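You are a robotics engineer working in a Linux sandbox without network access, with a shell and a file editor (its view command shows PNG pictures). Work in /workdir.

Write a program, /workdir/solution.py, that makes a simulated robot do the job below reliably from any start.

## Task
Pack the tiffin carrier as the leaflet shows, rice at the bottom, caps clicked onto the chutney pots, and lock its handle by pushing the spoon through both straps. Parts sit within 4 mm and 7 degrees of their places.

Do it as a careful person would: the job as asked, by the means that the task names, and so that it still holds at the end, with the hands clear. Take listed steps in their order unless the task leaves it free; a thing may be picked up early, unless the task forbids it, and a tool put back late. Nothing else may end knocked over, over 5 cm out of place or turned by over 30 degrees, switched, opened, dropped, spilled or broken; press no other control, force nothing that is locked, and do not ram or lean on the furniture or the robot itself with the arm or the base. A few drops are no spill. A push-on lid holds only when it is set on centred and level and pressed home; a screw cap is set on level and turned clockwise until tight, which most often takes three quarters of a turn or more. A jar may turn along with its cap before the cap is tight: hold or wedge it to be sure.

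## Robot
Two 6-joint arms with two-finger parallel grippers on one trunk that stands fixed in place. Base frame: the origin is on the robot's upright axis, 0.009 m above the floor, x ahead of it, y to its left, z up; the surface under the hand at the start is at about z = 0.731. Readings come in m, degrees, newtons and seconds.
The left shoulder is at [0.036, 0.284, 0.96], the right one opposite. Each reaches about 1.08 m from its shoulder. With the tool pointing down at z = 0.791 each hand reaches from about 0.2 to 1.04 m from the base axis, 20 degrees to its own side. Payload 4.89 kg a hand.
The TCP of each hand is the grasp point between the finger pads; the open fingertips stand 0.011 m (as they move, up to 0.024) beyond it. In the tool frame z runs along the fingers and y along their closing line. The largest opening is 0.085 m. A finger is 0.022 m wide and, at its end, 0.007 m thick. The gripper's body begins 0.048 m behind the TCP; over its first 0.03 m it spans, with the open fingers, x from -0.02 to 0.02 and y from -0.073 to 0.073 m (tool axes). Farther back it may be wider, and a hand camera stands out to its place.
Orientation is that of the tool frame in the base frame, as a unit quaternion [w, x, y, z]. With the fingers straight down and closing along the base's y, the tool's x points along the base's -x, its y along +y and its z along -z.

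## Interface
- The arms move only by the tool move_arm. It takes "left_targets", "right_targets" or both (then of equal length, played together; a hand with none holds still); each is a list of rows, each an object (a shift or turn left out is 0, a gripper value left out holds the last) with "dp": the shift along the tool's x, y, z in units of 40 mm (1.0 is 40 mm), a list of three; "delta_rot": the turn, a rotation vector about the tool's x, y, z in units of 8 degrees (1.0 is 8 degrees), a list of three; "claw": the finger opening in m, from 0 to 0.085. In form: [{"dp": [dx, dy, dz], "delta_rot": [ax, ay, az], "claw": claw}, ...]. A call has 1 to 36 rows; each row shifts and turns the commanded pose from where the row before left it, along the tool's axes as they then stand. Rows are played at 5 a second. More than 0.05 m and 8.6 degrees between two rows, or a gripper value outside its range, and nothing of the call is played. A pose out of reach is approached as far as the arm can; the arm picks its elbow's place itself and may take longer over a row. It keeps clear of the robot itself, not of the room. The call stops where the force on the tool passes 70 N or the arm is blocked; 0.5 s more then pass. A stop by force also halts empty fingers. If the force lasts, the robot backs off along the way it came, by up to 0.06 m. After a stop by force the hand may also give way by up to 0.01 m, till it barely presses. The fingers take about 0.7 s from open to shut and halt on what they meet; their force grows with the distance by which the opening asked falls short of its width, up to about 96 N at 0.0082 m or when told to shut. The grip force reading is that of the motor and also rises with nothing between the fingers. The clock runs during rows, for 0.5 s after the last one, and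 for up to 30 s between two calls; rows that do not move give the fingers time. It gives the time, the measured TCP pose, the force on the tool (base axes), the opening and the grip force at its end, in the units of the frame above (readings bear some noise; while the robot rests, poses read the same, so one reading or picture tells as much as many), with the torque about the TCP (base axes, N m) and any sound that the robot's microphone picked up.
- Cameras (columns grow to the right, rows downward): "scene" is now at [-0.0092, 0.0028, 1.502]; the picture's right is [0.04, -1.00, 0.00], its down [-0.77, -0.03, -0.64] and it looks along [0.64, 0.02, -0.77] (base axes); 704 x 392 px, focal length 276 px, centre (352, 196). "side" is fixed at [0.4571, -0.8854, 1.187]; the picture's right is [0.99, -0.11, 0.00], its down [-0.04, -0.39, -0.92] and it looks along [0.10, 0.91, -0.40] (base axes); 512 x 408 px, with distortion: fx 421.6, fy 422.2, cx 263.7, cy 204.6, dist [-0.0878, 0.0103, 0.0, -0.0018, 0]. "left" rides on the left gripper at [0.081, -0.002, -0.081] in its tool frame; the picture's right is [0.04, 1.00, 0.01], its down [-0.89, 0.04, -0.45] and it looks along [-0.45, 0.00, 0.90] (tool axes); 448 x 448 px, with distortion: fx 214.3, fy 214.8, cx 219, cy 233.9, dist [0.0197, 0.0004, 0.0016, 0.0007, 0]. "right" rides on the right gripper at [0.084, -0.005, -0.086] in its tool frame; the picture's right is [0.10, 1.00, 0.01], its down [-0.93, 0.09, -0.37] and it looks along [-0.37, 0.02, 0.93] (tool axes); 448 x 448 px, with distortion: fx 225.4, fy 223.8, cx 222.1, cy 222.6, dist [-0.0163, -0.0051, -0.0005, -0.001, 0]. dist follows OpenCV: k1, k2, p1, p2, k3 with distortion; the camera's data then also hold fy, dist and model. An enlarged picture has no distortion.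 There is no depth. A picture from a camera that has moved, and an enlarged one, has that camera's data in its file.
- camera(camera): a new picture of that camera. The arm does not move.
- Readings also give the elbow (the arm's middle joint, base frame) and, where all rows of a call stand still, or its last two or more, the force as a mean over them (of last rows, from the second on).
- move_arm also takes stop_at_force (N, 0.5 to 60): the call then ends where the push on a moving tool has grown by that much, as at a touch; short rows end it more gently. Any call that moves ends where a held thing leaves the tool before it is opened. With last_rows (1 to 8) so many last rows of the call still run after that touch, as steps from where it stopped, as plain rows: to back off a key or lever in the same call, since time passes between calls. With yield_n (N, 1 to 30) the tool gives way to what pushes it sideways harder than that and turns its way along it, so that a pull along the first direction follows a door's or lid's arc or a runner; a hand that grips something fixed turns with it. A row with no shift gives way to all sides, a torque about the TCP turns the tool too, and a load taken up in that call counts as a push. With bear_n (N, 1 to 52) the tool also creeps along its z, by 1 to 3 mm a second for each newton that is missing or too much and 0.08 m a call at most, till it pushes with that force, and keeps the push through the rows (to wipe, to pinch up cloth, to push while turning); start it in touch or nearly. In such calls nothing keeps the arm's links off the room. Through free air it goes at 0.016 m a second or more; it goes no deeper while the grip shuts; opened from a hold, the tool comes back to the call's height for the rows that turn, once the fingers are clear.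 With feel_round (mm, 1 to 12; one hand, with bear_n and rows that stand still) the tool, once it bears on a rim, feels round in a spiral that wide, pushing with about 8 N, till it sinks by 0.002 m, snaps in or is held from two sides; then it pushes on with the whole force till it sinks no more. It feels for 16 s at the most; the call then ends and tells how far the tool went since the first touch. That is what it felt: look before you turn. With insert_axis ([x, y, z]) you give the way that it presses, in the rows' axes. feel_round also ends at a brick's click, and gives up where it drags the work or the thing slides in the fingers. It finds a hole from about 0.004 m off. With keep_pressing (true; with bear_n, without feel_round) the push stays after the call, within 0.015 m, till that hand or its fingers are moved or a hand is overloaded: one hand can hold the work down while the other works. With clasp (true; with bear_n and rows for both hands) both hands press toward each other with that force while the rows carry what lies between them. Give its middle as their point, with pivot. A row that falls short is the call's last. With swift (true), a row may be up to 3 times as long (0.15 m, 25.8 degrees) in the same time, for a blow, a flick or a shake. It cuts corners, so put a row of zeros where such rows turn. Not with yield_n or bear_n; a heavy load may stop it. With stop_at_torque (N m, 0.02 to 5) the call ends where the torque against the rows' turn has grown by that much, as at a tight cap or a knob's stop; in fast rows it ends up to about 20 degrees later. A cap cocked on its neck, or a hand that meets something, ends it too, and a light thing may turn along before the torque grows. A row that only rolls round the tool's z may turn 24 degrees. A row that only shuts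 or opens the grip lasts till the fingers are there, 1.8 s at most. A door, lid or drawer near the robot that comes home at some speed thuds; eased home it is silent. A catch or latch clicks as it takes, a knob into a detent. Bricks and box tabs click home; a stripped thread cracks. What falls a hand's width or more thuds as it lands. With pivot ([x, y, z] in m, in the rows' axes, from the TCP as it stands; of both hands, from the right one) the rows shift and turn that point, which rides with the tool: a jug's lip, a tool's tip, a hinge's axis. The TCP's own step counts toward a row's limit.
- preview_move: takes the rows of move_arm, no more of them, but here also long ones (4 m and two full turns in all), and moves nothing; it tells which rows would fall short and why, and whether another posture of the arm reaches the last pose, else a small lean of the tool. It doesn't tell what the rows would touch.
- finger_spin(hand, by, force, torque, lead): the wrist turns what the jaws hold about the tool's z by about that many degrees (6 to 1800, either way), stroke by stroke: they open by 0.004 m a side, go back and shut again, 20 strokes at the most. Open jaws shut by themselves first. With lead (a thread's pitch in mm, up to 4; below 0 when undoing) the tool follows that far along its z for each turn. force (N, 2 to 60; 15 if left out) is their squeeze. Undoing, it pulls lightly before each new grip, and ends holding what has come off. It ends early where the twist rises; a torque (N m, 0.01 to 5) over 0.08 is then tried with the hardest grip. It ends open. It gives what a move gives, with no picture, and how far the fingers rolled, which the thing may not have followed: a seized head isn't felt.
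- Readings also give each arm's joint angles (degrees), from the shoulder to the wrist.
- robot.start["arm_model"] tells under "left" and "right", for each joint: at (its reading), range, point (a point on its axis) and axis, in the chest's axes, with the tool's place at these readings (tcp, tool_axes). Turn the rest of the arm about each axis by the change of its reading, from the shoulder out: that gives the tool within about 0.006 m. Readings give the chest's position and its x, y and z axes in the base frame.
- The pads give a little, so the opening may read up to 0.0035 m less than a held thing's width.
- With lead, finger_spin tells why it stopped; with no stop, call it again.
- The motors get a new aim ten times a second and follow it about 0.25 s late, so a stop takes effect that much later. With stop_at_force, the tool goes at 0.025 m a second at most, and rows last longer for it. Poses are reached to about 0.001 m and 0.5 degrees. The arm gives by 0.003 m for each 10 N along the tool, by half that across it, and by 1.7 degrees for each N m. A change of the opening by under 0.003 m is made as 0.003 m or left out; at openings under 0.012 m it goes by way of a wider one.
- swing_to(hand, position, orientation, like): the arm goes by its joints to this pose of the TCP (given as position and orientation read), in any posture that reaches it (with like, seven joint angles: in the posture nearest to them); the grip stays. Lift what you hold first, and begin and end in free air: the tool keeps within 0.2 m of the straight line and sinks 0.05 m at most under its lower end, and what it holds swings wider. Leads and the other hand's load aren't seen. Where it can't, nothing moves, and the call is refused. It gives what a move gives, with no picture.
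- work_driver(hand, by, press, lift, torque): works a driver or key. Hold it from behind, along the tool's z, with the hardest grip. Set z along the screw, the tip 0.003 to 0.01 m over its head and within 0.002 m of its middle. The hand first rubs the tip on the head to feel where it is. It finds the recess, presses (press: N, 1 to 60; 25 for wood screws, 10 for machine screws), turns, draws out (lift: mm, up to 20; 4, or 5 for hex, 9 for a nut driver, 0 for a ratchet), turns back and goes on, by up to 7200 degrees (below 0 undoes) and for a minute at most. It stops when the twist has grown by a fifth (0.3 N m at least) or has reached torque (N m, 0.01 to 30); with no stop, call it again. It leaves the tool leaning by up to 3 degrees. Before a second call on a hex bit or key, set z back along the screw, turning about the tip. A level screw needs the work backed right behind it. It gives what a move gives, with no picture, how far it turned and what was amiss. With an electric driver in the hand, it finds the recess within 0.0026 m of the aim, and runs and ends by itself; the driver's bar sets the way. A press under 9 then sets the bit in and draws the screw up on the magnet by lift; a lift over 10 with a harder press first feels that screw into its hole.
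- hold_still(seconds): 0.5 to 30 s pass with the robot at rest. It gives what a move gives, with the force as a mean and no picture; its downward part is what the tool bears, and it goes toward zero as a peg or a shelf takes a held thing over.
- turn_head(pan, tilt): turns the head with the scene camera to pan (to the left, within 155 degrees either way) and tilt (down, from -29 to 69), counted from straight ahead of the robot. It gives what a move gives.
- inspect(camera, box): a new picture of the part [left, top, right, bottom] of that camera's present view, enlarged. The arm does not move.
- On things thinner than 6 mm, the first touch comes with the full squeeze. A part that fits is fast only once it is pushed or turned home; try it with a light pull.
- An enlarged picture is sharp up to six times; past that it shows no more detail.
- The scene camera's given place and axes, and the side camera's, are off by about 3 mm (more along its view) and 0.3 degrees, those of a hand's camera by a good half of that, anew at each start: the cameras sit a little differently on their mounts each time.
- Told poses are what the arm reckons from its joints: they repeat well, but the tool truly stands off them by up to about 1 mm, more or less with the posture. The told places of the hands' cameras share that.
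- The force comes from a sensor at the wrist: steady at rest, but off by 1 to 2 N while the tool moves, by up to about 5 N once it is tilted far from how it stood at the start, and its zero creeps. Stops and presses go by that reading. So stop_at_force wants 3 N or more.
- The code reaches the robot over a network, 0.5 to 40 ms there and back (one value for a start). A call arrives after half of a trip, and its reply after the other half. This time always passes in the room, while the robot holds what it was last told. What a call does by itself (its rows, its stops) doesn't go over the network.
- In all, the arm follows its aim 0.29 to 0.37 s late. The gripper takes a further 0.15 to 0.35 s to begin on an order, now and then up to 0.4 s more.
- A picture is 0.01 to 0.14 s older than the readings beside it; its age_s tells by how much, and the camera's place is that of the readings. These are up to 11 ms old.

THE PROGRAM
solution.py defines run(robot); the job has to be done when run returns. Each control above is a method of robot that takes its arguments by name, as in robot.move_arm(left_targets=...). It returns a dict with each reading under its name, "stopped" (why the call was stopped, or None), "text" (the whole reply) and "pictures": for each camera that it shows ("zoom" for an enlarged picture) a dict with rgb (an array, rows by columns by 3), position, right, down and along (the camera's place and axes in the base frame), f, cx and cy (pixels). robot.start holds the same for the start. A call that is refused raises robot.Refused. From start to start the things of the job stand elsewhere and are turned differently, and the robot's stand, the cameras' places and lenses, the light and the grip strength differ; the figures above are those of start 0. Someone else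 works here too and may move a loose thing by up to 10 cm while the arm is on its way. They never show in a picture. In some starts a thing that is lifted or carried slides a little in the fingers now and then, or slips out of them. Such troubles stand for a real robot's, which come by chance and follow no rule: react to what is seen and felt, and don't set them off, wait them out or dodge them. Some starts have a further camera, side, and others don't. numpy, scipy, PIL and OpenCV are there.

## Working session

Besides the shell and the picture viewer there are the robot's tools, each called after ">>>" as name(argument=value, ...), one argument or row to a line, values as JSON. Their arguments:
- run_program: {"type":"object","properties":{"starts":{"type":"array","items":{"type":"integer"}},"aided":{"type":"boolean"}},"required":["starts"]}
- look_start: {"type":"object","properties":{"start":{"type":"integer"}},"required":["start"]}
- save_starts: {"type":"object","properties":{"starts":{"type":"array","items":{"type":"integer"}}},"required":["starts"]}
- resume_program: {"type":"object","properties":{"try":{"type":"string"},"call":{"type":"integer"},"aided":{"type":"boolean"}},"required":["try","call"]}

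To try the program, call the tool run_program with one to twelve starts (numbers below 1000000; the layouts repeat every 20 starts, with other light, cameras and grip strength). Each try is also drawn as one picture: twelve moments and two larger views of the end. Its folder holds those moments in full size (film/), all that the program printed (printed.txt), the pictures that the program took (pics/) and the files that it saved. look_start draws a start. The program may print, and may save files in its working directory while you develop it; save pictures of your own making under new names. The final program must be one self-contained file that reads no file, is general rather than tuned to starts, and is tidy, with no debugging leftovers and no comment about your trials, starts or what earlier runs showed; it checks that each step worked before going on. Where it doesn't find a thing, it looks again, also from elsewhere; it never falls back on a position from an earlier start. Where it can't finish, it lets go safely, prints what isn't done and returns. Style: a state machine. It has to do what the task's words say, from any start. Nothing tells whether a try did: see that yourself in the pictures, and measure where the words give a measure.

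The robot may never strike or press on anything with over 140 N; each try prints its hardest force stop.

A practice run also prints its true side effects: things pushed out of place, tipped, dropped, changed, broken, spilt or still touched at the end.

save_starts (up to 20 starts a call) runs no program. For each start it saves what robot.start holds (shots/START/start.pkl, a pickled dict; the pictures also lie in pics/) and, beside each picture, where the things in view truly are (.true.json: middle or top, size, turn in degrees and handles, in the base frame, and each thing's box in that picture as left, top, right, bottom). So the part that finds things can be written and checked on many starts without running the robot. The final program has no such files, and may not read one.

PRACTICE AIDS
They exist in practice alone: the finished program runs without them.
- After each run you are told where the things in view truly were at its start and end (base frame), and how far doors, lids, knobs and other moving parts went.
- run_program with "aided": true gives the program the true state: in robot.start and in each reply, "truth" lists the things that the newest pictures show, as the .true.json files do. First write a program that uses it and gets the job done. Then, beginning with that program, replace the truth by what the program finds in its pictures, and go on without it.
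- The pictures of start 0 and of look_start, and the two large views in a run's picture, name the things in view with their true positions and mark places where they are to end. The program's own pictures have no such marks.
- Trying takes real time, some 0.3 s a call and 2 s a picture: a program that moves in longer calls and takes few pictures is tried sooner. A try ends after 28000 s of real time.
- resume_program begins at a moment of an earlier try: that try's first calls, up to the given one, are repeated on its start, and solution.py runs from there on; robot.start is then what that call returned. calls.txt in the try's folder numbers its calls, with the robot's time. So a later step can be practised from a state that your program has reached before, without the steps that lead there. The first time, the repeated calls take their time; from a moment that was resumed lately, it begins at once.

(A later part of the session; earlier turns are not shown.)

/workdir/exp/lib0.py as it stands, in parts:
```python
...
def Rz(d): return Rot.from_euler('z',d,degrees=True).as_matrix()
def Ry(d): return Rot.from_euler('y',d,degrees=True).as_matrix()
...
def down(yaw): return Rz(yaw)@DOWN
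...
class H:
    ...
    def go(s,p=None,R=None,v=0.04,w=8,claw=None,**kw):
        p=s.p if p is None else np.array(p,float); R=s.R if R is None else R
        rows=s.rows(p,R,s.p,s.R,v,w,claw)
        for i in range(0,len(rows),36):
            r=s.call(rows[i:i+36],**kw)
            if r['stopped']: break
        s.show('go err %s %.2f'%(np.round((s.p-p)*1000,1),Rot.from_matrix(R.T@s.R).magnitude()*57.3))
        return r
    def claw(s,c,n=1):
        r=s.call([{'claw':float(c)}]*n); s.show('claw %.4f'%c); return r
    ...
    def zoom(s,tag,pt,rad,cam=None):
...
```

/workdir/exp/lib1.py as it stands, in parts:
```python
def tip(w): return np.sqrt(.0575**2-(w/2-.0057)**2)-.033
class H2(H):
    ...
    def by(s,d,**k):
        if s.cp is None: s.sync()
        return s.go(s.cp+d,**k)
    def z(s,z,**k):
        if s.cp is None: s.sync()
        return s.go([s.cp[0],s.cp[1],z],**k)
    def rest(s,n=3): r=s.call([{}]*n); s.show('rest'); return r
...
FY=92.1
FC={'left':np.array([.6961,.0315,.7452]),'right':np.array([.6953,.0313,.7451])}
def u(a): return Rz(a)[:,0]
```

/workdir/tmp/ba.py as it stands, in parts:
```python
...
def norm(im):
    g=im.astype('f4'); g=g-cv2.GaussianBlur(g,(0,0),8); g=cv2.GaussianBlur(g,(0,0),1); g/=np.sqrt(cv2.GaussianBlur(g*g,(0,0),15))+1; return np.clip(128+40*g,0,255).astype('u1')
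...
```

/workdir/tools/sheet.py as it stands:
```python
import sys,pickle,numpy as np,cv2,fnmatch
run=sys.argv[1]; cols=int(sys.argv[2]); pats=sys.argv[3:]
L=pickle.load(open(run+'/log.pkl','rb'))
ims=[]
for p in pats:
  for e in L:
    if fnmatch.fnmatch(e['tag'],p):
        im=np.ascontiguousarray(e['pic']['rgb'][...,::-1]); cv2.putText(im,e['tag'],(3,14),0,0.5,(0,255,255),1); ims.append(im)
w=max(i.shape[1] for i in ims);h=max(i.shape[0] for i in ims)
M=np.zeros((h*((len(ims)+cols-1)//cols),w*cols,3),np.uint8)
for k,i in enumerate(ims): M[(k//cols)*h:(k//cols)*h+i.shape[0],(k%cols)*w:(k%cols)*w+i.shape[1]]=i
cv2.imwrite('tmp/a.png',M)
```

>>> resume_program(
  try="runs/005_start0",
  call=61,
  aided=true,
)

```text
start 0: the program ran to its end; ended at 131 s after 52 calls; force stops 0; side effects: none; picture: runs/006_start0/film.png
truly, at the start (base frame, m): lemon rice tin middle [0.543, 0.198, 0.765], turned 90.0 degrees; quartered tiffin tin middle [0.547, -0.185, 0.765], turned 28.0 degrees; green lined tiffin tin middle [0.72, 0.209, 0.765], turned 128.0 degrees; small idli middle [0.508, -0.338, 0.753], turned -135.0 degrees; small idli middle [0.495, 0.426, 0.742], turned -145.0 degrees; small idli middle [0.628, 0.367, 0.753], turned -174.0 degrees; small idli middle [0.798, 0.386, 0.742], turned 47.0 degrees; chutney pot middle [0.68, 0.393, 0.756], turned 78.0 degrees; laddu middle [0.62, 0.148, 0.758], turned 24.0 degrees; chutney pot middle [0.681, -0.281, 0.756], turned -163.0 degrees; laddu middle [0.646, -0.071, 0.758], turned -7.0 degrees; tiffin lid middle [0.711, -0.173, 0.751], turned -32.0 degrees; tiffin carrier handle middle [0.578, 0.012, 0.77], turned -68.0 degrees; long locking spoon middle [0.511, 0.021, 0.755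], turned -88.0 degrees; blue pot cap middle [0.616, -0.292, 0.748], turned 21.0 degrees; blue pot cap middle [0.802, -0.325, 0.744], turned -16.0 degrees
truly, at the end (base frame, m): lemon rice tin middle [0.695, 0.031, 0.769], turned 92.0 degrees; quartered tiffin tin middle [0.694, 0.031, 0.812], turned 92.0 degrees; green lined tiffin tin middle [0.72, 0.209, 0.765], turned 128.0 degrees; small idli middle [0.508, -0.338, 0.753], turned -135.0 degrees; small idli middle [0.495, 0.424, 0.742], turned -145.0 degrees; small idli middle [0.628, 0.367, 0.753], turned -174.0 degrees; small idli middle [0.798, 0.386, 0.742], turned 47.0 degrees; chutney pot middle [0.68, 0.393, 0.756], turned 78.0 degrees; laddu middle [0.62, 0.148, 0.758], turned 24.0 degrees; chutney pot middle [0.681, -0.281, 0.756], turned -163.0 degrees; laddu middle [0.646, -0.071, 0.758], turned -7.0 degrees; tiffin lid middle [0.711, -0.173, 0.751], turned -32.0 degrees; tiffin carrier handle middle [0.578, 0.012, 0.77], turned -68.0 degrees; long locking spoon middle [0.511, 0.021, 0.755], turned -88.0 degrees; blue pot cap middle [0.616, -0.292, 0.748], turned 21.0 degrees; blue pot cap middle [0.802, -0.325, 0.744], turned -16.0 degrees
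52, 0.7633] F=[0.5, 0.1, -0.1] T=[0.0, 0.06, -0.01] w=0.0447 g=0.6 
[100.6] l claw 0.0520 p=[0.4948, 0.4251, 0.7633] F=[0.3, 0.2, -0.3] T=[-0.02, 0.04, -0.01] w=0.0525 g=0.1 
[102.5] l go  err [-0.3 -0.1  0.5] 0.16 p=[0.4952, 0.4259, 0.9005] F=[0.0, -0.3, 0.3] T=[0.04, -0.01, -0.01] w=0.0528 g=0.1 
[105.1] r go  err [-0.1  0.3  1.2] 0.18 p=[0.6459, -0.0707, 1.0012] F=[-0.1, -0.6, 0.6] T=[0.09, 0.0, -0.01] w=0.0447 g=0.0 
[106.9] r go  err [0.4 0.4 0.9] 0.18 p=[0.6464, -0.0706, 0.8709] F=[-0.1, 0.2, 0.9] T=[-0.02, -0.03, 0.0] w=0.0447 g=0.1 
[109.9] r go  err [ 1.   0.4 49.3] 0.33 p=[0.647, -0.0706, 0.8239] F=[0.2, 0.0, 0.4] T=[0.03, 0.02, -0.01] w=0.0447 g=0.1 ["stopped in row 12 (right hand): the force on the tool changed by as much as was asked; the commanded pose now lies on the row's line, as far along as "]
[111.1] r claw 0.0330 p=[0.647, -0.0707, 0.8251] F=[0.0, 0.2, 0.5] T=[-0.03, -0.04, 0.0] w=0.0328 g=0.0 
[112.3] r rest p=[0.647, -0.0707, 0.8251] F=[-0.1, 0.4, 0.3] T=[-0.04, -0.03, -0.02] w=0.0328 g=0.5 
[113.6] r claw 0.0400 p=[0.6471, -0.0705, 0.8241] F=[0.0, 0.2, 0.6] T=[-0.01, -0.01, 0.0] w=0.04 g=0.0 
[114.8] r claw 0.0320 p=[0.6471, -0.0705, 0.8241] F=[-0.1, 0.2, 1.0] T=[0.0, -0.04, -0.02] w=0.0319 g=0.1 
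[116.0] r rest p=[0.6471, -0.0705, 0.8241] F=[-0.1, 0.2, 0.7] T=[0.0, -0.02, 0.0] w=0.0319 g=0.0 
[117.3] r claw 0.0400 p=[0.6472, -0.0705, 0.8241] F=[-0.4, 0.5, 0.7] T=[-0.05, -0.07, 0.01] w=0.04 g=0.0 
[118.9] r claw 0.0315 p=[0.6471, -0.0705, 0.8241] F=[0.0, 0.0, 0.6] T=[0.02, -0.03, 0.0] w=0.0319 g=0.3 
[120.2] r rest p=[0.6471, -0.0705, 0.8241] F=[0.0, 0.3, 0.6] T=[-0.02, 0.0, 0.0] w=0.0319 g=0.0 
[121.4] r claw 0.0400 p=[0.6471, -0.0705, 0.8241] F=[-0.1, 0.4, 0.5] T=[-0.02, -0.02, 0.0] w=0.04 g=0.4 
[122.6] r claw 0.0310 p=[0.6471, -0.0705, 0.8241] F=[-0.2, 0.1, 0.6] T=[-0.01, -0.04, 0.0] w=0.0307 g=0.1 
[123.9] r rest p=[0.6471, -0.0705, 0.8241] F=[-0.1, 0.5, 0.4] T=[-0.04, -0.02, 0.0] w=0.0307 g=0.1 
[124.9] r claw 0.0400 p=[0.6471, -0.0705, 0.8241] F=[0.0, 0.3, 0.6] T=[-0.01, -0.01, -0.02] w=0.04 g=0.0 
[126.1] r claw 0.0300 p=[0.6472, -0.0705, 0.8241] F=[-0.1, 0.2, 0.6] T=[-0.01, -0.04, -0.01] w=0.0299 g=0.2 
[127.4] r rest p=[0.6472, -0.0705, 0.8241] F=[-0.4, 0.1, 0.7] T=[0.02, -0.07, 0.0] w=0.0299 g=0.0 
[128.6] r claw 0.0400 p=[0.6472, -0.0705, 0.8241] F=[-0.1, 0.2, 0.5] T=[0.02, -0.03, 0.0] w=0.04 g=0.2 
[130.6] r go  err [-1.1 -0.5  0.5] 0.33 p=[0.6459, -0.0711, 1.0005] F=[0.1, 0.5, 0.6] T=[-0.06, 0.02, -0.01] w=0.04 g=0.0
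```

```bash
cd /workdir; head -18 runs/006_start0/printed.txt | cut -c1-200; python3 tools/sheet.py runs/006_start0 3 i0 i1 i_0.044
```

```text
[79.3] l go  err [-0.5  0.5  0.1] 0.41 p=[0.495, 0.4265, 0.8501] F=[-0.1, -0.1, 0.2] T=[0.02, -0.03, 0.01] w=0.0603 g=0.1 
[82.4] l go  err [-0.1  0.4  1.7] 0.51 p=[0.4954, 0.4264, 0.7605] F=[-0.4, 0.2, 5.5] T=[-0.15, 0.06, -0.02] w=0.0603 g=1.0 
[83.7] l claw 0.0470 p=[0.495, 0.4248, 0.7631] F=[-1.9, -4.2, 11.6] T=[-0.39, 0.1, -0.05] w=0.0481 g=3.8 
[84.9] l rest p=[0.495, 0.4249, 0.7631] F=[-2.0, -4.7, 11.6] T=[-0.39, 0.06, -0.06] w=0.0481 g=4.8 
[86.4] l claw 0.0520 p=[0.4949, 0.4251, 0.763] F=[0.2, -0.2, -0.2] T=[0.03, 0.02, 0.0] w=0.0525 g=0.0 
[87.4] l claw 0.0460 p=[0.4948, 0.4252, 0.7632] F=[0.2, 0.4, 0.9] T=[-0.05, 0.08, -0.01] w=0.0464 g=0.1 
[88.7] l rest p=[0.4948, 0.4252, 0.7632] F=[0.0, 0.4, 0.5] T=[-0.06, 0.03, -0.01] w=0.0464 g=0.6 
[89.7] l claw 0.0520 p=[0.4948, 0.4252, 0.7632] F=[0.6, 0.0, 0.0] T=[-0.01, 0.07, 0.0] w=0.0525 g=0.1 
[90.9] l claw 0.0455 p=[0.4948, 0.4252, 0.7632] F=[0.3, -0.1, 0.3] T=[0.01, 0.03, 0.0] w=0.0455 g=0.4 
[92.2] l rest p=[0.4948, 0.4252, 0.7632] F=[0.1, -0.1, 0.3] T=[0.01, 0.0, 0.01] w=0.0455 g=0.0 
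[93.4] l claw 0.0520 p=[0.4948, 0.4252, 0.7632] F=[0.0, 0.0, 0.2] T=[-0.01, -0.02, 0.01] w=0.0525 g=0.0 
[94.6] l claw 0.0450 p=[0.4948, 0.4252, 0.7633] F=[-0.1, 0.1, -0.2] T=[-0.01, -0.03, 0.0] w=0.0455 g=0.5 
[95.9] l rest p=[0.4948, 0.4252, 0.7632] F=[0.0, 0.1, 0.1] T=[0.0, -0.01, 0.01] w=0.0455 g=0.1 
[97.1] l claw 0.0520 p=[0.4948, 0.4252, 0.7632] F=[0.2, 0.3, 0.0] T=[-0.03, 0.01, 0.0] w=0.0525 g=0.1 
[98.2] l claw 0.0440 p=[0.4948, 0.4252, 0.7633] F=[0.2, -0.2, -0.2] T=[0.03, 0.03, 0.0] w=0.0447 g=1.3 
[99.4] l rest p=[0.4948, 0.4252, 0.7633] F=[0.5, 0.1, -0.1] T=[0.0, 0.06, -0.01] w=0.0447 g=0.6 
[100.6] l claw 0.0520 p=[0.4948, 0.4251, 0.7633] F=[0.3, 0.2, -0.3] T=[-0.02, 0.04, -0.01] w=0.0525 g=0.1 
[102.5] l go  err [-0.3 -0.1  0.5] 0.16 p=[0.4952, 0.4259, 0.9005] F=[0.0, -0.3, 0.3] T=[0.04, -0.01, -0.01] w=0.0528 g=0.1 
```

View /workdir/tmp/a.png

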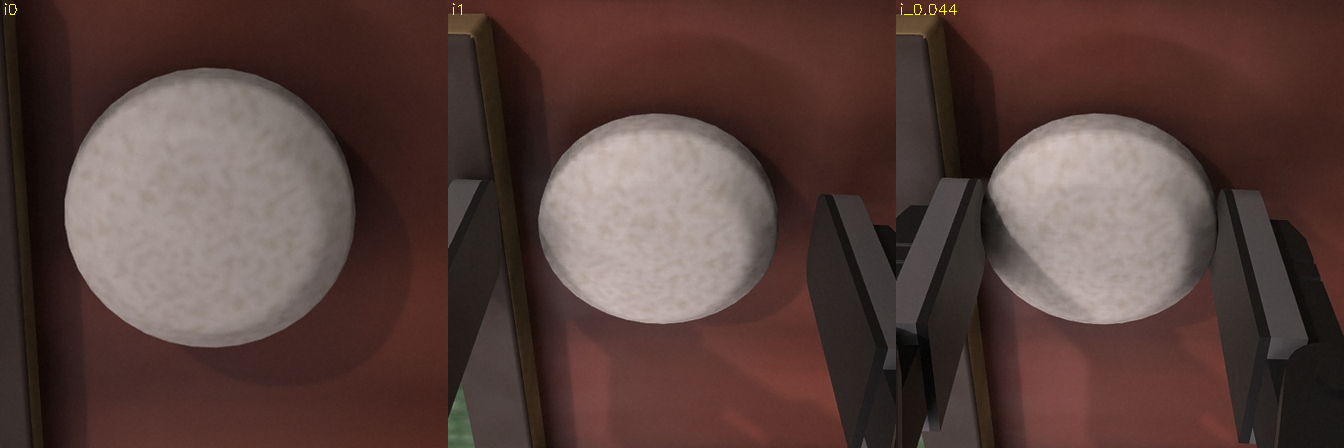

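```bash
cd /workdir; cat > exp/clear.py <<'EOF'
def gripper_boxes(opening):
    h = opening / 2 * 1000
    t = tip(opening) * 1000
    side = [(-11, 11, h, h + 7.5, t - 38, t), (-7.5, 7.5, h + 7.5, h + 12, t - 38, t - 6), (-7.5, 7.5, h + 7.5, h + 14, t - 38, t - 9),
            (-13, 13, h + 1, h + 16, t - 60, t - 38), (-7.5, 7.5, h + 14, h + 33, t - 60, t - 42),
            (-18, 18, 5, h + 12, -88, t - 60), (-6, 6, h + 12, (h + 33 + 70) / 2+2, -58, t - 60), (-6, 6, 20, 71, -86, -55)]
    boxes = side + [(a, b, -d, -c, e, f) for a, b, c, d, e, f in side]
    boxes += [(-13, 13, -43, 43, -110, -50), (-38, 38, -22, 22, -240, -99), (-22, 22, -38, 38, -240, -99), (-31,31,-31,31,-240,-99),
              (-55, -30, -17, 17, -123, -81), (62, 104, -19, 19, -120, -79), (35, 75, -8, 8, -128, -101)]
    return np.array(boxes, float).reshape(-1, 3, 2) / 1000
def clearance(points, p, R, opening,which=False):
    q = (points - p) @ R
    b = gripper_boxes(opening)
    d = np.maximum(b[None, :, :, 0] - q[:, None], q[:, None] - b[None, :, :, 1])
    D=np.linalg.norm(np.maximum(d, 0), axis=2) + np.minimum(d.max(axis=2), 0)
    return (D.min(),D.min(0).argmin()) if which else D.min()
def strap_points():
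    return np.array([[sg*r,y,z] for sg in(1,-1) for r in(.0662,.069) for z in np.arange(0,.1695,.003) for y in np.linspace(-1,1,7)*min(.0083,.0035+(.1693-z)*.6)])
def wall_points(z):
    a=np.radians(np.arange(0,360,2)); return np.vstack([np.c_[.0618*np.cos(a),.0618*np.sin(a),0*a+z-d] for d in (0,.01,.02,.03)])
EOF
cat > tmp/m.py <<'EOF'
exec(open('exp/lib0.py').read()+open('exp/lib1.py').read()+open('exp/clear.py').read())
S=strap_points(); rim=.0904; W=wall_points(rim)
t=np.arange(-.062,.062,.001); D=np.vstack([np.c_[t,0*t+s,0*t+rim-.033] for s in(-.001,.001)]); D=np.vstack([D,D[:,[1,0,2]]])
a=np.radians(np.arange(0,360,6)); N=np.vstack([np.c_[.023*np.cos(a),.023*np.sin(a),0*a+rim-.028]+u(b)*.0369 for b in(-45,135)])
for out in(1,-1):
  for tilt in(0,8,14):
    for phi in(-12,-8,-4,0,4,8):
        c=u(45)*.0365+[0,0,rim-.0445+.0145]
        R=down(45+phi+(180 if out>0 else 0))@Ry(tilt*out); p=c-R[:,2]*tip(.044)
        print('cam out' if out>0 else 'cam in',tilt,phi,'top leans',(-R[:,2]@u(45)).round(2),[ '%5.1f/%d'%(x*1000,k) for x,k in [clearance(P,p,R,.049,True) for P in(S,W,D,N)]])
EOF
python3 tmp/m.py
```

```text
cam out 0 -12 top leans 0.0 ['  5.4/5', ' -0.9/10', '  3.8/0', ' -0.8/0']
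cam out 0 -8 top leans 0.0 ['  4.1/5', '  0.1/10', '  3.8/0', ' -0.1/0']
cam out 0 -4 top leans 0.0 ['  0.6/4', '  1.7/10', '  3.8/0', '  1.1/0']
cam out 0 0 top leans 0.0 [' -3.1/4', '  3.3/2', '  3.8/0', '  3.1/8']
cam out 0 4 top leans 0.0 [' -5.2/6', '  1.7/2', '  3.8/0', '  1.1/8']
cam out 0 8 top leans 0.0 [' -6.4/4', '  0.1/2', '  3.8/0', ' -0.1/8']
cam out 8 -12 top leans -0.14 [' 12.2/3', '  0.6/10', '  2.3/0', ' -1.2/0']
cam out 8 -8 top leans -0.14 [' 10.2/3', '  1.7/10', '  2.3/8', ' -0.5/0']
cam out 8 -4 top leans -0.14 ['  6.7/4', '  3.0/10', '  2.3/8', '  0.7/0']
cam out 8 0 top leans -0.14 ['  3.1/4', '  4.6/10', '  2.3/8', '  2.7/8']
cam out 8 4 top leans -0.14 [' -0.5/4', '  3.0/2', '  2.3/0', '  0.7/8']
cam out 8 8 top leans -0.14 [' -3.8/4', '  1.7/2', '  2.3/0', ' -0.5/8']
cam out 14 -12 top leans -0.24 [' 12.5/20', '  1.4/10', '  1.1/8', ' -1.6/0']
cam out 14 -8 top leans -0.24 [' 12.8/0', '  2.4/10', '  1.1/8', ' -0.9/0']
cam out 14 -4 top leans -0.24 [' 11.3/4', '  3.8/10', '  1.1/8', '  0.2/0']
cam out 14 0 top leans -0.24 ['  7.6/4', '  5.4/10', '  1.1/8', '  2.3/8']
cam out 14 4 top leans -0.24 ['  4.0/4', '  3.8/2', '  1.1/0', '  0.2/8']
cam out 14 8 top leans -0.24 ['  0.4/4', '  2.4/2', '  1.1/0', ' -0.9/8']
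cam in 0 -12 top leans 0.0 ['  2.9/21', ' -0.9/2', '  3.8/0', ' -0.8/8']
cam in 0 -8 top leans 0.0 ['  4.1/13', '  0.1/2', '  3.8/0', ' -0.1/8']
cam in 0 -4 top leans 0.0 ['  0.6/12', '  1.7/2', '  3.8/0', '  1.1/8']
cam in 0 0 top leans 0.0 [' -3.1/12', '  3.3/10', '  3.8/0', '  3.1/0']
cam in 0 4 top leans 0.0 [' -5.2/14', '  1.7/10', '  3.8/0', '  1.1/0']
cam in 0 8 top leans 0.0 [' -6.4/12', '  0.1/10', '  3.8/0', ' -0.1/0']
cam in 8 -12 top leans -0.14 ['  2.5/21', '  0.6/2', '  2.3/8', ' -1.2/8']
cam in 8 -8 top leans -0.14 ['  9.1/21', '  1.7/2', '  2.3/0', ' -0.5/8']
cam in 8 -4 top leans -0.14 ['  6.7/12', '  3.0/2', '  2.3/0', '  0.7/8']
cam in 8 0 top leans -0.14 ['  3.1/12', '  4.6/10', '  2.3/0', '  2.7/0']
cam in 8 4 top leans -0.14 [' -0.5/12', '  3.0/10', '  2.3/8', '  0.7/0']
cam in 8 8 top leans -0.14 [' -3.8/12', '  1.7/10', '  2.3/8', ' -0.5/0']
cam in 14 -12 top leans -0.24 ['  2.5/21', '  1.4/2', '  1.1/0', ' -1.6/8']
cam in 14 -8 top leans -0.24 ['  9.1/21', '  2.4/2', '  1.1/0', ' -0.9/8']
cam in 14 -4 top leans -0.24 [' 11.3/12', '  3.8/2', '  1.1/0', '  0.2/8']
cam in 14 0 top leans -0.24 ['  7.6/12', '  5.4/10', '  1.1/0', '  2.3/0']
cam in 14 4 top leans -0.24 ['  4.0/12', '  3.8/10', '  1.1/8', '  0.2/0']
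cam in 14 8 top leans -0.24 ['  0.4/12', '  2.4/10', '  1.1/8', ' -0.9/0']
```

```bash
cd /workdir
cat >> exp/clear.py <<'EOF'
def cloud(robot,skip):
    T=robot.camera(camera='scene')['truth']; P=[strap_points()@Rz(FY).T+FC['right']]
    a=np.radians(np.arange(0,360,6))
    for t in T:
        c=np.array(t['centre'])
        if np.linalg.norm(c[:2]-skip[:2])<.01: continue
        if 'handle' in t['name'] or 'spoon' in t['name']:
            P.append(np.array([[x*t['size'][0],y*t['size'][1],t['size'][2]/2] for x in np.linspace(-.5,.5,40) for y in(-.5,0,.5)])@Rz(t['yaw']).T+c)
        else: P.append(np.c_[np.cos(a)*t['size'][1]/2,np.sin(a)*t['size'][1]/2,0*a+t['size'][2]/2]+c)
    P.append(np.array([[x,.392,.742] for x in np.arange(.46,.56,.004)]+[[.772,y,.742] for y in np.arange(.3,.4,.004)]))
    return np.vstack(P)
def choose(robot,c,tipz,w,tilt,yaws):
    P=cloud(robot,c); best=None
    for y in yaws:
        R=down(y)@Ry(tilt); p=np.array([c[0],c[1],c[2]+tipz+.005])-R[:,2]*(tip(w)-.005)
        d=min(clearance(P,p+[0,0,dz],R,w+.010) for dz in(0,.03,.06)); s=min(d,.012)-abs(y)*1e-6
        if best is None or s>best[0]: best=(s,y,p,R)
    print('yaw',best[:2]); return best[2:]
EOF
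cat > exp/e4.py <<'EOF'
def main(robot,L,R):
    h=L
    c=np.array([.6285,.367,.742])
    p,Rr=choose(robot,c,.007,.046,12,range(-90,91,10))
    h.go(p+[0,0,.1],Rr,claw=.056)
    h.go(p,v=.005,stop_at_force=4)
    for w in (.045,.044,.043,.042,.040,.037):
        h.claw(w,3); h.zoom('i_%g'%w,c+[0,0,.01],.045); h.claw(.052)
    h.zoom('i_end',c+[0,0,.01],.045)
    h.z(.9)
    h=R
    c=np.array([.646,-.071,.742])
    p,Rr=choose(robot,c,.009,.032,0,range(-90,91,10))
    h.go(p+[0,0,.22],Rr,claw=.042)
    h.z(.87); h.zoom('l0',c+[0,0,.016],.03)
    h.go(p,v=.005,stop_at_force=4)
    for w in (.032,.031,.030,.029,.027):
        h.claw(w,3); h.zoom('l_%g'%w,c+[0,0,.016],.04); h.claw(.04)
    h.z(1.0)
EOF
cat exp/lib0.py exp/lib1.py exp/clear.py exp/e4.py > solution.py
```

```text
(no output)
```

>>> resume_program(
  try="runs/005_start0",
  call=61,
  aided=true,
)

```text
start 0: the program ran to its end; ended at 131 s after 46 calls; force stops 0; side effects: tf idli2 broken; picture: runs/007_start0/film.png
truly, at the start (base frame, m): lemon rice tin middle [0.543, 0.198, 0.765], turned 90.0 degrees; quartered tiffin tin middle [0.547, -0.185, 0.765], turned 28.0 degrees; green lined tiffin tin middle [0.72, 0.209, 0.765], turned 128.0 degrees; small idli middle [0.508, -0.338, 0.753], turned -135.0 degrees; small idli middle [0.495, 0.426, 0.742], turned -145.0 degrees; small idli middle [0.628, 0.367, 0.753], turned -174.0 degrees; small idli middle [0.798, 0.386, 0.742], turned 47.0 degrees; chutney pot middle [0.68, 0.393, 0.756], turned 78.0 degrees; laddu middle [0.62, 0.148, 0.758], turned 24.0 degrees; chutney pot middle [0.681, -0.281, 0.756], turned -163.0 degrees; laddu middle [0.646, -0.071, 0.758], turned -7.0 degrees; tiffin lid middle [0.711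, -0.173, 0.751], turned -32.0 degrees; tiffin carrier handle middle [0.578, 0.012, 0.77], turned -68.0 degrees; long locking spoon middle [0.511, 0.021, 0.755], turned -88.0 degrees; blue pot cap middle [0.616, -0.292, 0.748], turned 21.0 degrees; blue pot cap middle [0.802, -0.325, 0.744], turned -16.0 degrees
truly, at the end (base frame, m): lemon rice tin middle [0.694, 0.03, 0.769], turned 92.0 degrees; quartered tiffin tin middle [0.694, 0.031, 0.812], turned 92.0 degrees; green lined tiffin tin middle [0.72, 0.209, 0.765], turned 128.0 degrees; small idli middle [0.508, -0.338, 0.753], turned -135.0 degrees; small idli middle [0.495, 0.426, 0.742], turned -145.0 degrees; small idli middle [0.627, 0.367, 0.753], turned -174.0 degrees; small idli middle [0.798, 0.386, 0.742], turned 47.0 degrees; chutney pot middle [0.68, 0.393, 0.756], turned 78.0 degrees; laddu middle [0.62, 0.148, 0.758], turned 24.0 degrees; chutney pot middle [0.681, -0.281, 0.756], turned -163.0 degrees; laddu middle [0.646, -0.071, 0.758], turned -6.0 degrees; tiffin lid middle [0.711, -0.173, 0.751], turned -32.0 degrees; tiffin carrier handle middle [0.578, 0.012, 0.77], turned -68.0 degrees; long locking spoon middle [0.511, 0.021, 0.755], turned -88.0 degrees; blue pot cap middle [0.616, -0.292, 0.748], turned 21.0 degrees; blue pot cap middle [0.802, -0.325, 0.744], turned -16.0 degrees
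, 0.01] w=0.0423 g=0.4 
[95.8] l claw 0.0520 p=[0.6312, 0.3675, 0.7706] F=[0.6, 0.4, -0.4] T=[-0.06, 0.07, 0.02] w=0.0525 g=0.2 
[97.4] l claw 0.0400 p=[0.6312, 0.3674, 0.7706] F=[0.8, 0.2, -0.4] T=[-0.02, 0.09, 0.0] w=0.0409 g=2.4 
[98.6] l claw 0.0520 p=[0.6312, 0.3675, 0.7706] F=[0.7, 0.3, -0.2] T=[-0.06, 0.07, 0.01] w=0.0528 g=0.2 
[100.3] l claw 0.0370 p=[0.6312, 0.3674, 0.7709] F=[0.9, 0.3, 0.5] T=[-0.05, 0.11, 0.01] w=0.0391 g=16.4 
[101.5] l claw 0.0520 p=[0.6312, 0.3674, 0.7709] F=[0.9, 0.3, -0.4] T=[-0.04, 0.11, 0.01] w=0.0525 g=0.0 
[103.4] l go  err [-1.3  0.5  0.3] 0.24 p=[0.6307, 0.3675, 0.9003] F=[0.5, 0.3, -0.8] T=[-0.05, 0.08, 0.01] w=0.0525 g=0.1 
yaw (np.float64(0.008577564262692112), -80)
[106.9] r go  err [ 0.2 -0.1  0. ] 0.29 p=[0.6462, -0.0711, 0.9946] F=[0.1, -0.5, 1.2] T=[0.06, -0.03, -0.01] w=0.042 g=0.0 
[108.8] r go  err [-0.2 -0.4  0.4] 0.34 p=[0.6458, -0.0714, 0.8704] F=[-0.4, 0.2, 0.7] T=[0.0, -0.08, -0.03] w=0.042 g=0.0 
[113.8] r go  err [ 0.  -0.2 -0.3] 0.34 p=[0.646, -0.0712, 0.7743] F=[-0.3, 0.0, 1.3] T=[0.02, -0.06, -0.01] w=0.042 g=0.2 
[115.5] r claw 0.0320 p=[0.646, -0.0712, 0.7743] F=[-0.1, 0.2, 1.4] T=[-0.01, -0.04, -0.01] w=0.0325 g=0.6 
[116.7] r claw 0.0400 p=[0.646, -0.0712, 0.7743] F=[-0.2, -0.1, 1.1] T=[0.03, -0.04, -0.01] w=0.04 g=0.2 
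[118.2] r claw 0.0310 p=[0.646, -0.0712, 0.7744] F=[-0.2, 0.2, 1.7] T=[0.01, -0.04, -0.01] w=0.0319 g=2.6 
[119.4] r claw 0.0400 p=[0.646, -0.0712, 0.7744] F=[-0.4, 0.1, 1.1] T=[0.02, -0.06, -0.02] w=0.0403 g=0.6 
[121.7] r claw 0.0300 p=[0.6458, -0.0713, 0.7745] F=[-0.2, 0.0, 1.1] T=[0.02, -0.04, 0.0] w=0.038 g=0.8 ['stopped in row 3 (right hand): the held thing left the tool; the commanded pose is now the measured one']
[122.9] r claw 0.0400 p=[0.6458, -0.0713, 0.7745] F=[-0.3, 0.2, 0.9] T=[-0.01, -0.05, -0.01] w=0.04 g=0.3 
[124.5] r claw 0.0290 p=[0.6458, -0.0713, 0.7746] F=[-0.6, 0.0, 1.3] T=[0.0, -0.06, -0.02] w=0.0299 g=3.6 
[125.8] r claw 0.0400 p=[0.6458, -0.0713, 0.7745] F=[-0.2, 0.2, 1.1] T=[-0.01, -0.04, -0.01] w=0.0403 g=0.0 
[127.8] r claw 0.0270 p=[0.6458, -0.0714, 0.7749] F=[-0.5, 0.1, 1.6] T=[-0.01, -0.06, -0.02] w=0.0293 g=16.4 ['stopped in row 3 (right hand): the held thing left the tool; the commanded pose is now the measured one']
[128.8] r claw 0.0400 p=[0.6458, -0.0714, 0.7749] F=[-0.5, 0.0, 1.0] T=[0.02, -0.08, -0.01] w=0.04 g=0.1 
[131.1] r go  err [0.2 0.7 0.9] 0.32 p=[0.6462, -0.0703, 1.0009] F=[-0.8, -0.5, -0.2] T=[0.09, -0.11, -0.03] w=0.04 g=0.3
```

```bash
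cd /workdir; head -12 runs/007_start0/printed.txt | cut -c1-200; python3 tools/sheet.py runs/007_start0 3 i_0.045 i_0.037 i_end l_0.032 l_0.03 l_0.027
```

```text
yaw (0.012, 0)
[79.6] l go  err [ 0.1  0.7 -0.3] 0.13 p=[0.6321, 0.3677, 0.8702] F=[0.4, 0.5, -0.7] T=[-0.07, 0.06, 0.0] w=0.0563 g=0.2 
[84.6] l go  err [-0.8  0.5  0.1] 0.13 p=[0.6312, 0.3675, 0.7706] F=[0.8, 0.3, -0.6] T=[-0.04, 0.11, 0.01] w=0.0563 g=0.3 
[86.2] l claw 0.0450 p=[0.6312, 0.3674, 0.7706] F=[0.8, 0.3, -0.5] T=[-0.04, 0.1, 0.01] w=0.0452 g=0.2 
[87.5] l claw 0.0520 p=[0.6312, 0.3674, 0.7706] F=[0.9, 0.2, -0.3] T=[-0.03, 0.12, 0.0] w=0.0519 g=0.1 
[89.1] l claw 0.0440 p=[0.6312, 0.3674, 0.7706] F=[0.7, 0.4, -0.3] T=[-0.07, 0.09, 0.02] w=0.0447 g=1.9 
[90.2] l claw 0.0520 p=[0.6312, 0.3674, 0.7706] F=[0.9, 0.3, -0.6] T=[-0.05, 0.12, 0.01] w=0.0525 g=0.1 
[92.0] l claw 0.0430 p=[0.6312, 0.3674, 0.7706] F=[0.7, 0.4, -0.5] T=[-0.06, 0.09, 0.02] w=0.0435 g=0.0 ['stopped in row 3 (left hand): the held thing left the tool; the commanded pose is now the meas
[93.1] l claw 0.0520 p=[0.6312, 0.3675, 0.7706] F=[0.9, 0.2, -0.2] T=[-0.04, 0.11, 0.01] w=0.0525 g=0.6 
[94.5] l claw 0.0420 p=[0.6312, 0.3674, 0.7706] F=[0.6, 0.3, -0.2] T=[-0.04, 0.07, 0.01] w=0.0423 g=0.4 
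[95.8] l claw 0.0520 p=[0.6312, 0.3675, 0.7706] F=[0.6, 0.4, -0.4] T=[-0.06, 0.07, 0.02] w=0.0525 g=0.2 
[97.4] l claw 0.0400 p=[0.6312, 0.3674, 0.7706] F=[0.8, 0.2, -0.4] T=[-0.02, 0.09, 0.0] w=0.0409 g=2.4 
```

View /workdir/tmp/a.png

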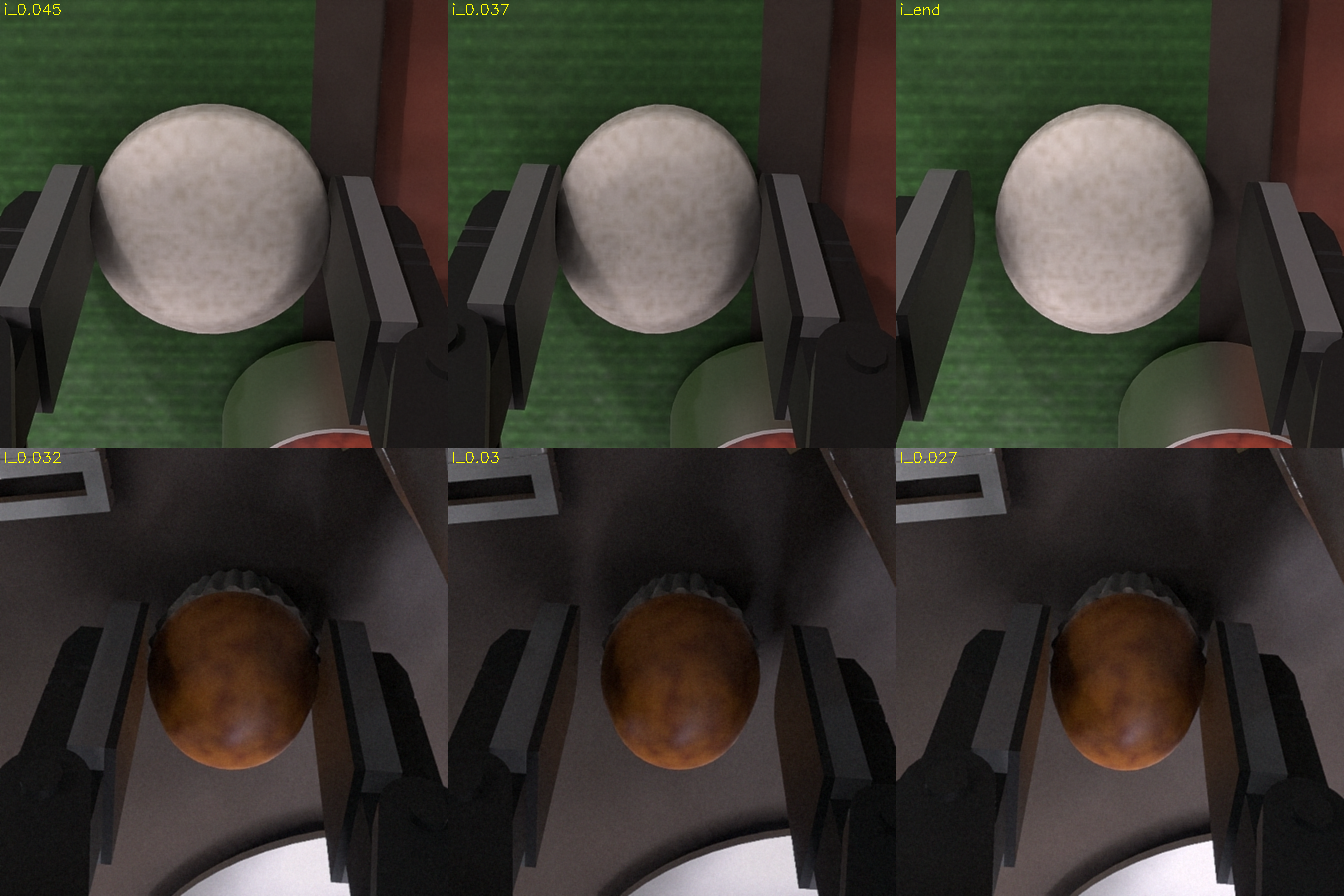

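```bash
cd /workdir; cat > exp/e4.py <<'EOF'
def test(robot,h,c,W,sq,name,tipz,tilt,pre):
    c=np.array(c); tag=f'{name}{sq}'
    print('----',tag)
    p,Rr=choose(robot,c,tipz,W,tilt,range(-90,91,10))
    h.go([p[0],p[1],.97],Rr,claw=W+.010)
    h.go(p+[0,0,.03]); h.go(p,v=.005,stop_at_force=4); h.zoom(tag+'_0',c+[0,0,.01],.04)
    if pre: h.claw(W-sq/1000+.0035)
    h.claw(W-sq/1000); h.zoom(tag+'_1',c+[0,0,.01],.04); h.rest()
    h.by([0,0,.012],v=.004); h.rest(10); h.zoom(tag+'_2',c+[0,0,.022],.04); h.T(name)
    h.go(p,v=.004); h.claw(W+.008); h.zoom(tag+'_3',c+[0,0,.01],.04); h.rest(15); h.zoom(tag+'_4',c+[0,0,.01],.04)
    h.z(.97)
def main(robot,L,R):
    test(robot,L,[.6278,.3675,.742],.0459,1.5,'idli',.007,12,True)
    test(robot,L,[.4955,.4265,.731],.0459,2.2,'idli',.007,12,True)
    test(robot,L,[.7985,.3865,.731],.0459,3.0,'idli',.007,12,True)
    test(robot,L,[.6205,.1485,.742],.032,1.0,'laddu',.009,0,True)
    L.go([.55,.35,1.0],down(0))
    test(robot,R,[.508,-.338,.742],.0459,4.0,'idli',.007,12,True)
    test(robot,R,[.646,-.071,.742],.032,2.0,'laddu',.009,0,True)
EOF
cat exp/lib0.py exp/lib1.py exp/clear.py exp/e4.py > solution.py
```

```text
(no output)
```

>>> resume_program(
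  try="runs/005_start0",
  call=61,
  aided=true,
)

```text
start 0: the program ran to its end; ended at 227 s after 117 calls; force stops 0; side effects: none; picture: runs/008_start0/film.png
truly, at the start (base frame, m): lemon rice tin middle [0.543, 0.198, 0.765], turned 90.0 degrees; quartered tiffin tin middle [0.547, -0.185, 0.765], turned 28.0 degrees; green lined tiffin tin middle [0.72, 0.209, 0.765], turned 128.0 degrees; small idli middle [0.508, -0.338, 0.753], turned -135.0 degrees; small idli middle [0.495, 0.426, 0.742], turned -145.0 degrees; small idli middle [0.628, 0.367, 0.753], turned -174.0 degrees; small idli middle [0.798, 0.386, 0.742], turned 47.0 degrees; chutney pot middle [0.68, 0.393, 0.756], turned 78.0 degrees; laddu middle [0.62, 0.148, 0.758], turned 24.0 degrees; chutney pot middle [0.681, -0.281, 0.756], turned -163.0 degrees; laddu middle [0.646, -0.071, 0.758], turned -7.0 degrees; tiffin lid middle [0.711, -0.173, 0.751], turned -32.0 degrees; tiffin carrier handle middle [0.578, 0.012, 0.77], turned -68.0 degrees; long locking spoon middle [0.511, 0.021, 0.755], turned -88.0 degrees; blue pot cap middle [0.616, -0.292, 0.748], turned 21.0 degrees; blue pot cap middle [0.802, -0.325, 0.744], turned -16.0 degrees
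truly, at the end (base frame, m): lemon rice tin middle [0.694, 0.03, 0.769], turned 92.0 degrees; quartered tiffin tin middle [0.694, 0.031, 0.812], turned 92.0 degrees; green lined tiffin tin middle [0.72, 0.209, 0.765], turned 128.0 degrees; small idli middle [0.508, -0.338, 0.753], turned -135.0 degrees; small idli middle [0.495, 0.426, 0.742], turned -145.0 degrees; small idli middle [0.628, 0.368, 0.753], turned -174.0 degrees; small idli middle [0.799, 0.387, 0.742], turned 46.0 degrees; chutney pot middle [0.68, 0.393, 0.756], turned 78.0 degrees; laddu middle [0.621, 0.149, 0.758], turned 25.0 degrees; chutney pot middle [0.681, -0.281, 0.756], turned -163.0 degrees; laddu middle [0.647, -0.071, 0.758], turned -7.0 degrees; tiffin lid middle [0.711, -0.173, 0.751], turned -32.0 degrees; tiffin carrier handle middle [0.578, 0.012, 0.77], turned -68.0 degrees; long locking spoon middle [0.511, 0.021, 0.755], turned -88.0 degrees; blue pot cap middle [0.616, -0.292, 0.748], turned 21.0 degrees; blue pot cap middle [0.802, -0.325, 0.744], turned -16.0 degrees
1.0, -0.6, 2.1] T=[0.11, -0.15, -0.01] w=0.0432 g=10.9 
[190.3] r go  err [ 0.7 -0.6 -0.5] 0.37 p=[0.5122, -0.3386, 0.782] F=[-0.7, -1.2, -0.7] T=[0.22, -0.09, -0.07] w=0.0432 g=10.3 
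[193.0] r rest p=[0.5122, -0.3386, 0.782] F=[-0.5, -1.2, -1.1] T=[0.22, -0.07, -0.05] w=0.0432 g=10.9 
   TRUTH [([0.508, -0.338, 0.765], -135.0, 0, [0.754, 0.775]), ([0.495, 0.426, 0.742], -145.0, 0, [0.731, 0.752]), ([0.628, 0.368, 0.753], -174.0, 0, [0.742, 0.764]), ([0.799, 0.387, 0.742], 46.0, 0, [0.731, 0.752])]
[194.8] r go  err [ 0.5 -0.4  0.3] 0.37 p=[0.512, -0.3384, 0.7708] F=[-0.3, -0.5, 0.7] T=[0.11, -0.06, -0.02] w=0.0432 g=10.1 
[196.1] r claw 0.0539 p=[0.512, -0.3384, 0.7708] F=[-0.3, -0.5, 0.9] T=[0.1, -0.05, -0.02] w=0.0536 g=0.0 
[199.7] r rest p=[0.512, -0.3384, 0.7708] F=[-0.6, -0.3, 0.8] T=[0.08, -0.11, -0.01] w=0.0536 g=0.1 
[201.8] r go  err [-0.1 -0.1 -0.3] 0.37 p=[0.5114, -0.3381, 0.9697] F=[-0.6, -0.4, 0.4] T=[0.08, -0.09, -0.02] w=0.0536 g=0.0 
---- laddu2.0
yaw (np.float64(0.008577564262692112), -80)
[205.4] r go  err [-0.3  0.5  0.1] 0.40 p=[0.6457, -0.0705, 0.9701] F=[-0.8, -0.6, 0.2] T=[0.09, -0.13, -0.03] w=0.0415 g=0.1 
[207.4] r go  err [0.  0.3 0. ] 0.40 p=[0.646, -0.0707, 0.8046] F=[-0.1, -0.1, 1.1] T=[0.02, -0.01, -0.01] w=0.0415 g=0.1 
[209.8] r go  err [0.2 0.3 0.4] 0.40 p=[0.6462, -0.0707, 0.775] F=[-0.5, 0.0, 1.2] T=[0.05, -0.09, 0.01] w=0.0415 g=0.2 
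[210.9] r claw 0.0335 p=[0.6462, -0.0707, 0.775] F=[-0.6, -0.2, 1.0] T=[0.05, -0.09, 0.0] w=0.0336 g=0.0 
[212.3] r claw 0.0300 p=[0.6463, -0.0707, 0.7751] F=[-0.5, 0.1, 1.6] T=[0.0, -0.11, 0.01] w=0.0316 g=7.5 
[213.6] r rest p=[0.6463, -0.0707, 0.7751] F=[-0.6, -0.2, 1.5] T=[0.04, -0.12, 0.01] w=0.0316 g=8.3 
[215.4] r go  err [-0.1  0.2 -0.3] 0.40 p=[0.6459, -0.0708, 0.7863] F=[-0.4, 0.1, -0.2] T=[-0.02, -0.06, -0.03] w=0.0316 g=7.9 
[218.0] r rest p=[0.6459, -0.0708, 0.7863] F=[-0.3, 0.1, 0.1] T=[-0.04, -0.04, -0.03] w=0.0316 g=8.1 
   TRUTH [([0.621, 0.149, 0.758], 25.0, 0, [0.742, 0.774]), ([0.646, -0.071, 0.769], -7.0, 0, [0.753, 0.785])]
[219.9] r go  err [0.3 0.4 0.5] 0.40 p=[0.6463, -0.0706, 0.7751] F=[-0.3, 0.4, 1.6] T=[-0.06, -0.04, 0.02] w=0.0316 g=8.3 
[221.1] r claw 0.0400 p=[0.6463, -0.0707, 0.7744] F=[-0.9, 0.2, 1.2] T=[-0.03, -0.16, 0.0] w=0.0403 g=0.1 
[224.8] r rest p=[0.6463, -0.0706, 0.7744] F=[-1.0, 0.3, 1.0] T=[-0.05, -0.16, 0.01] w=0.0409 g=0.1 
[226.8] r go  err [-0.9  0.   0. ] 0.40 p=[0.6451, -0.071, 0.97] F=[0.0, 0.0, 0.6] T=[0.02, 0.0, -0.04] w=0.0409 g=0.7
```

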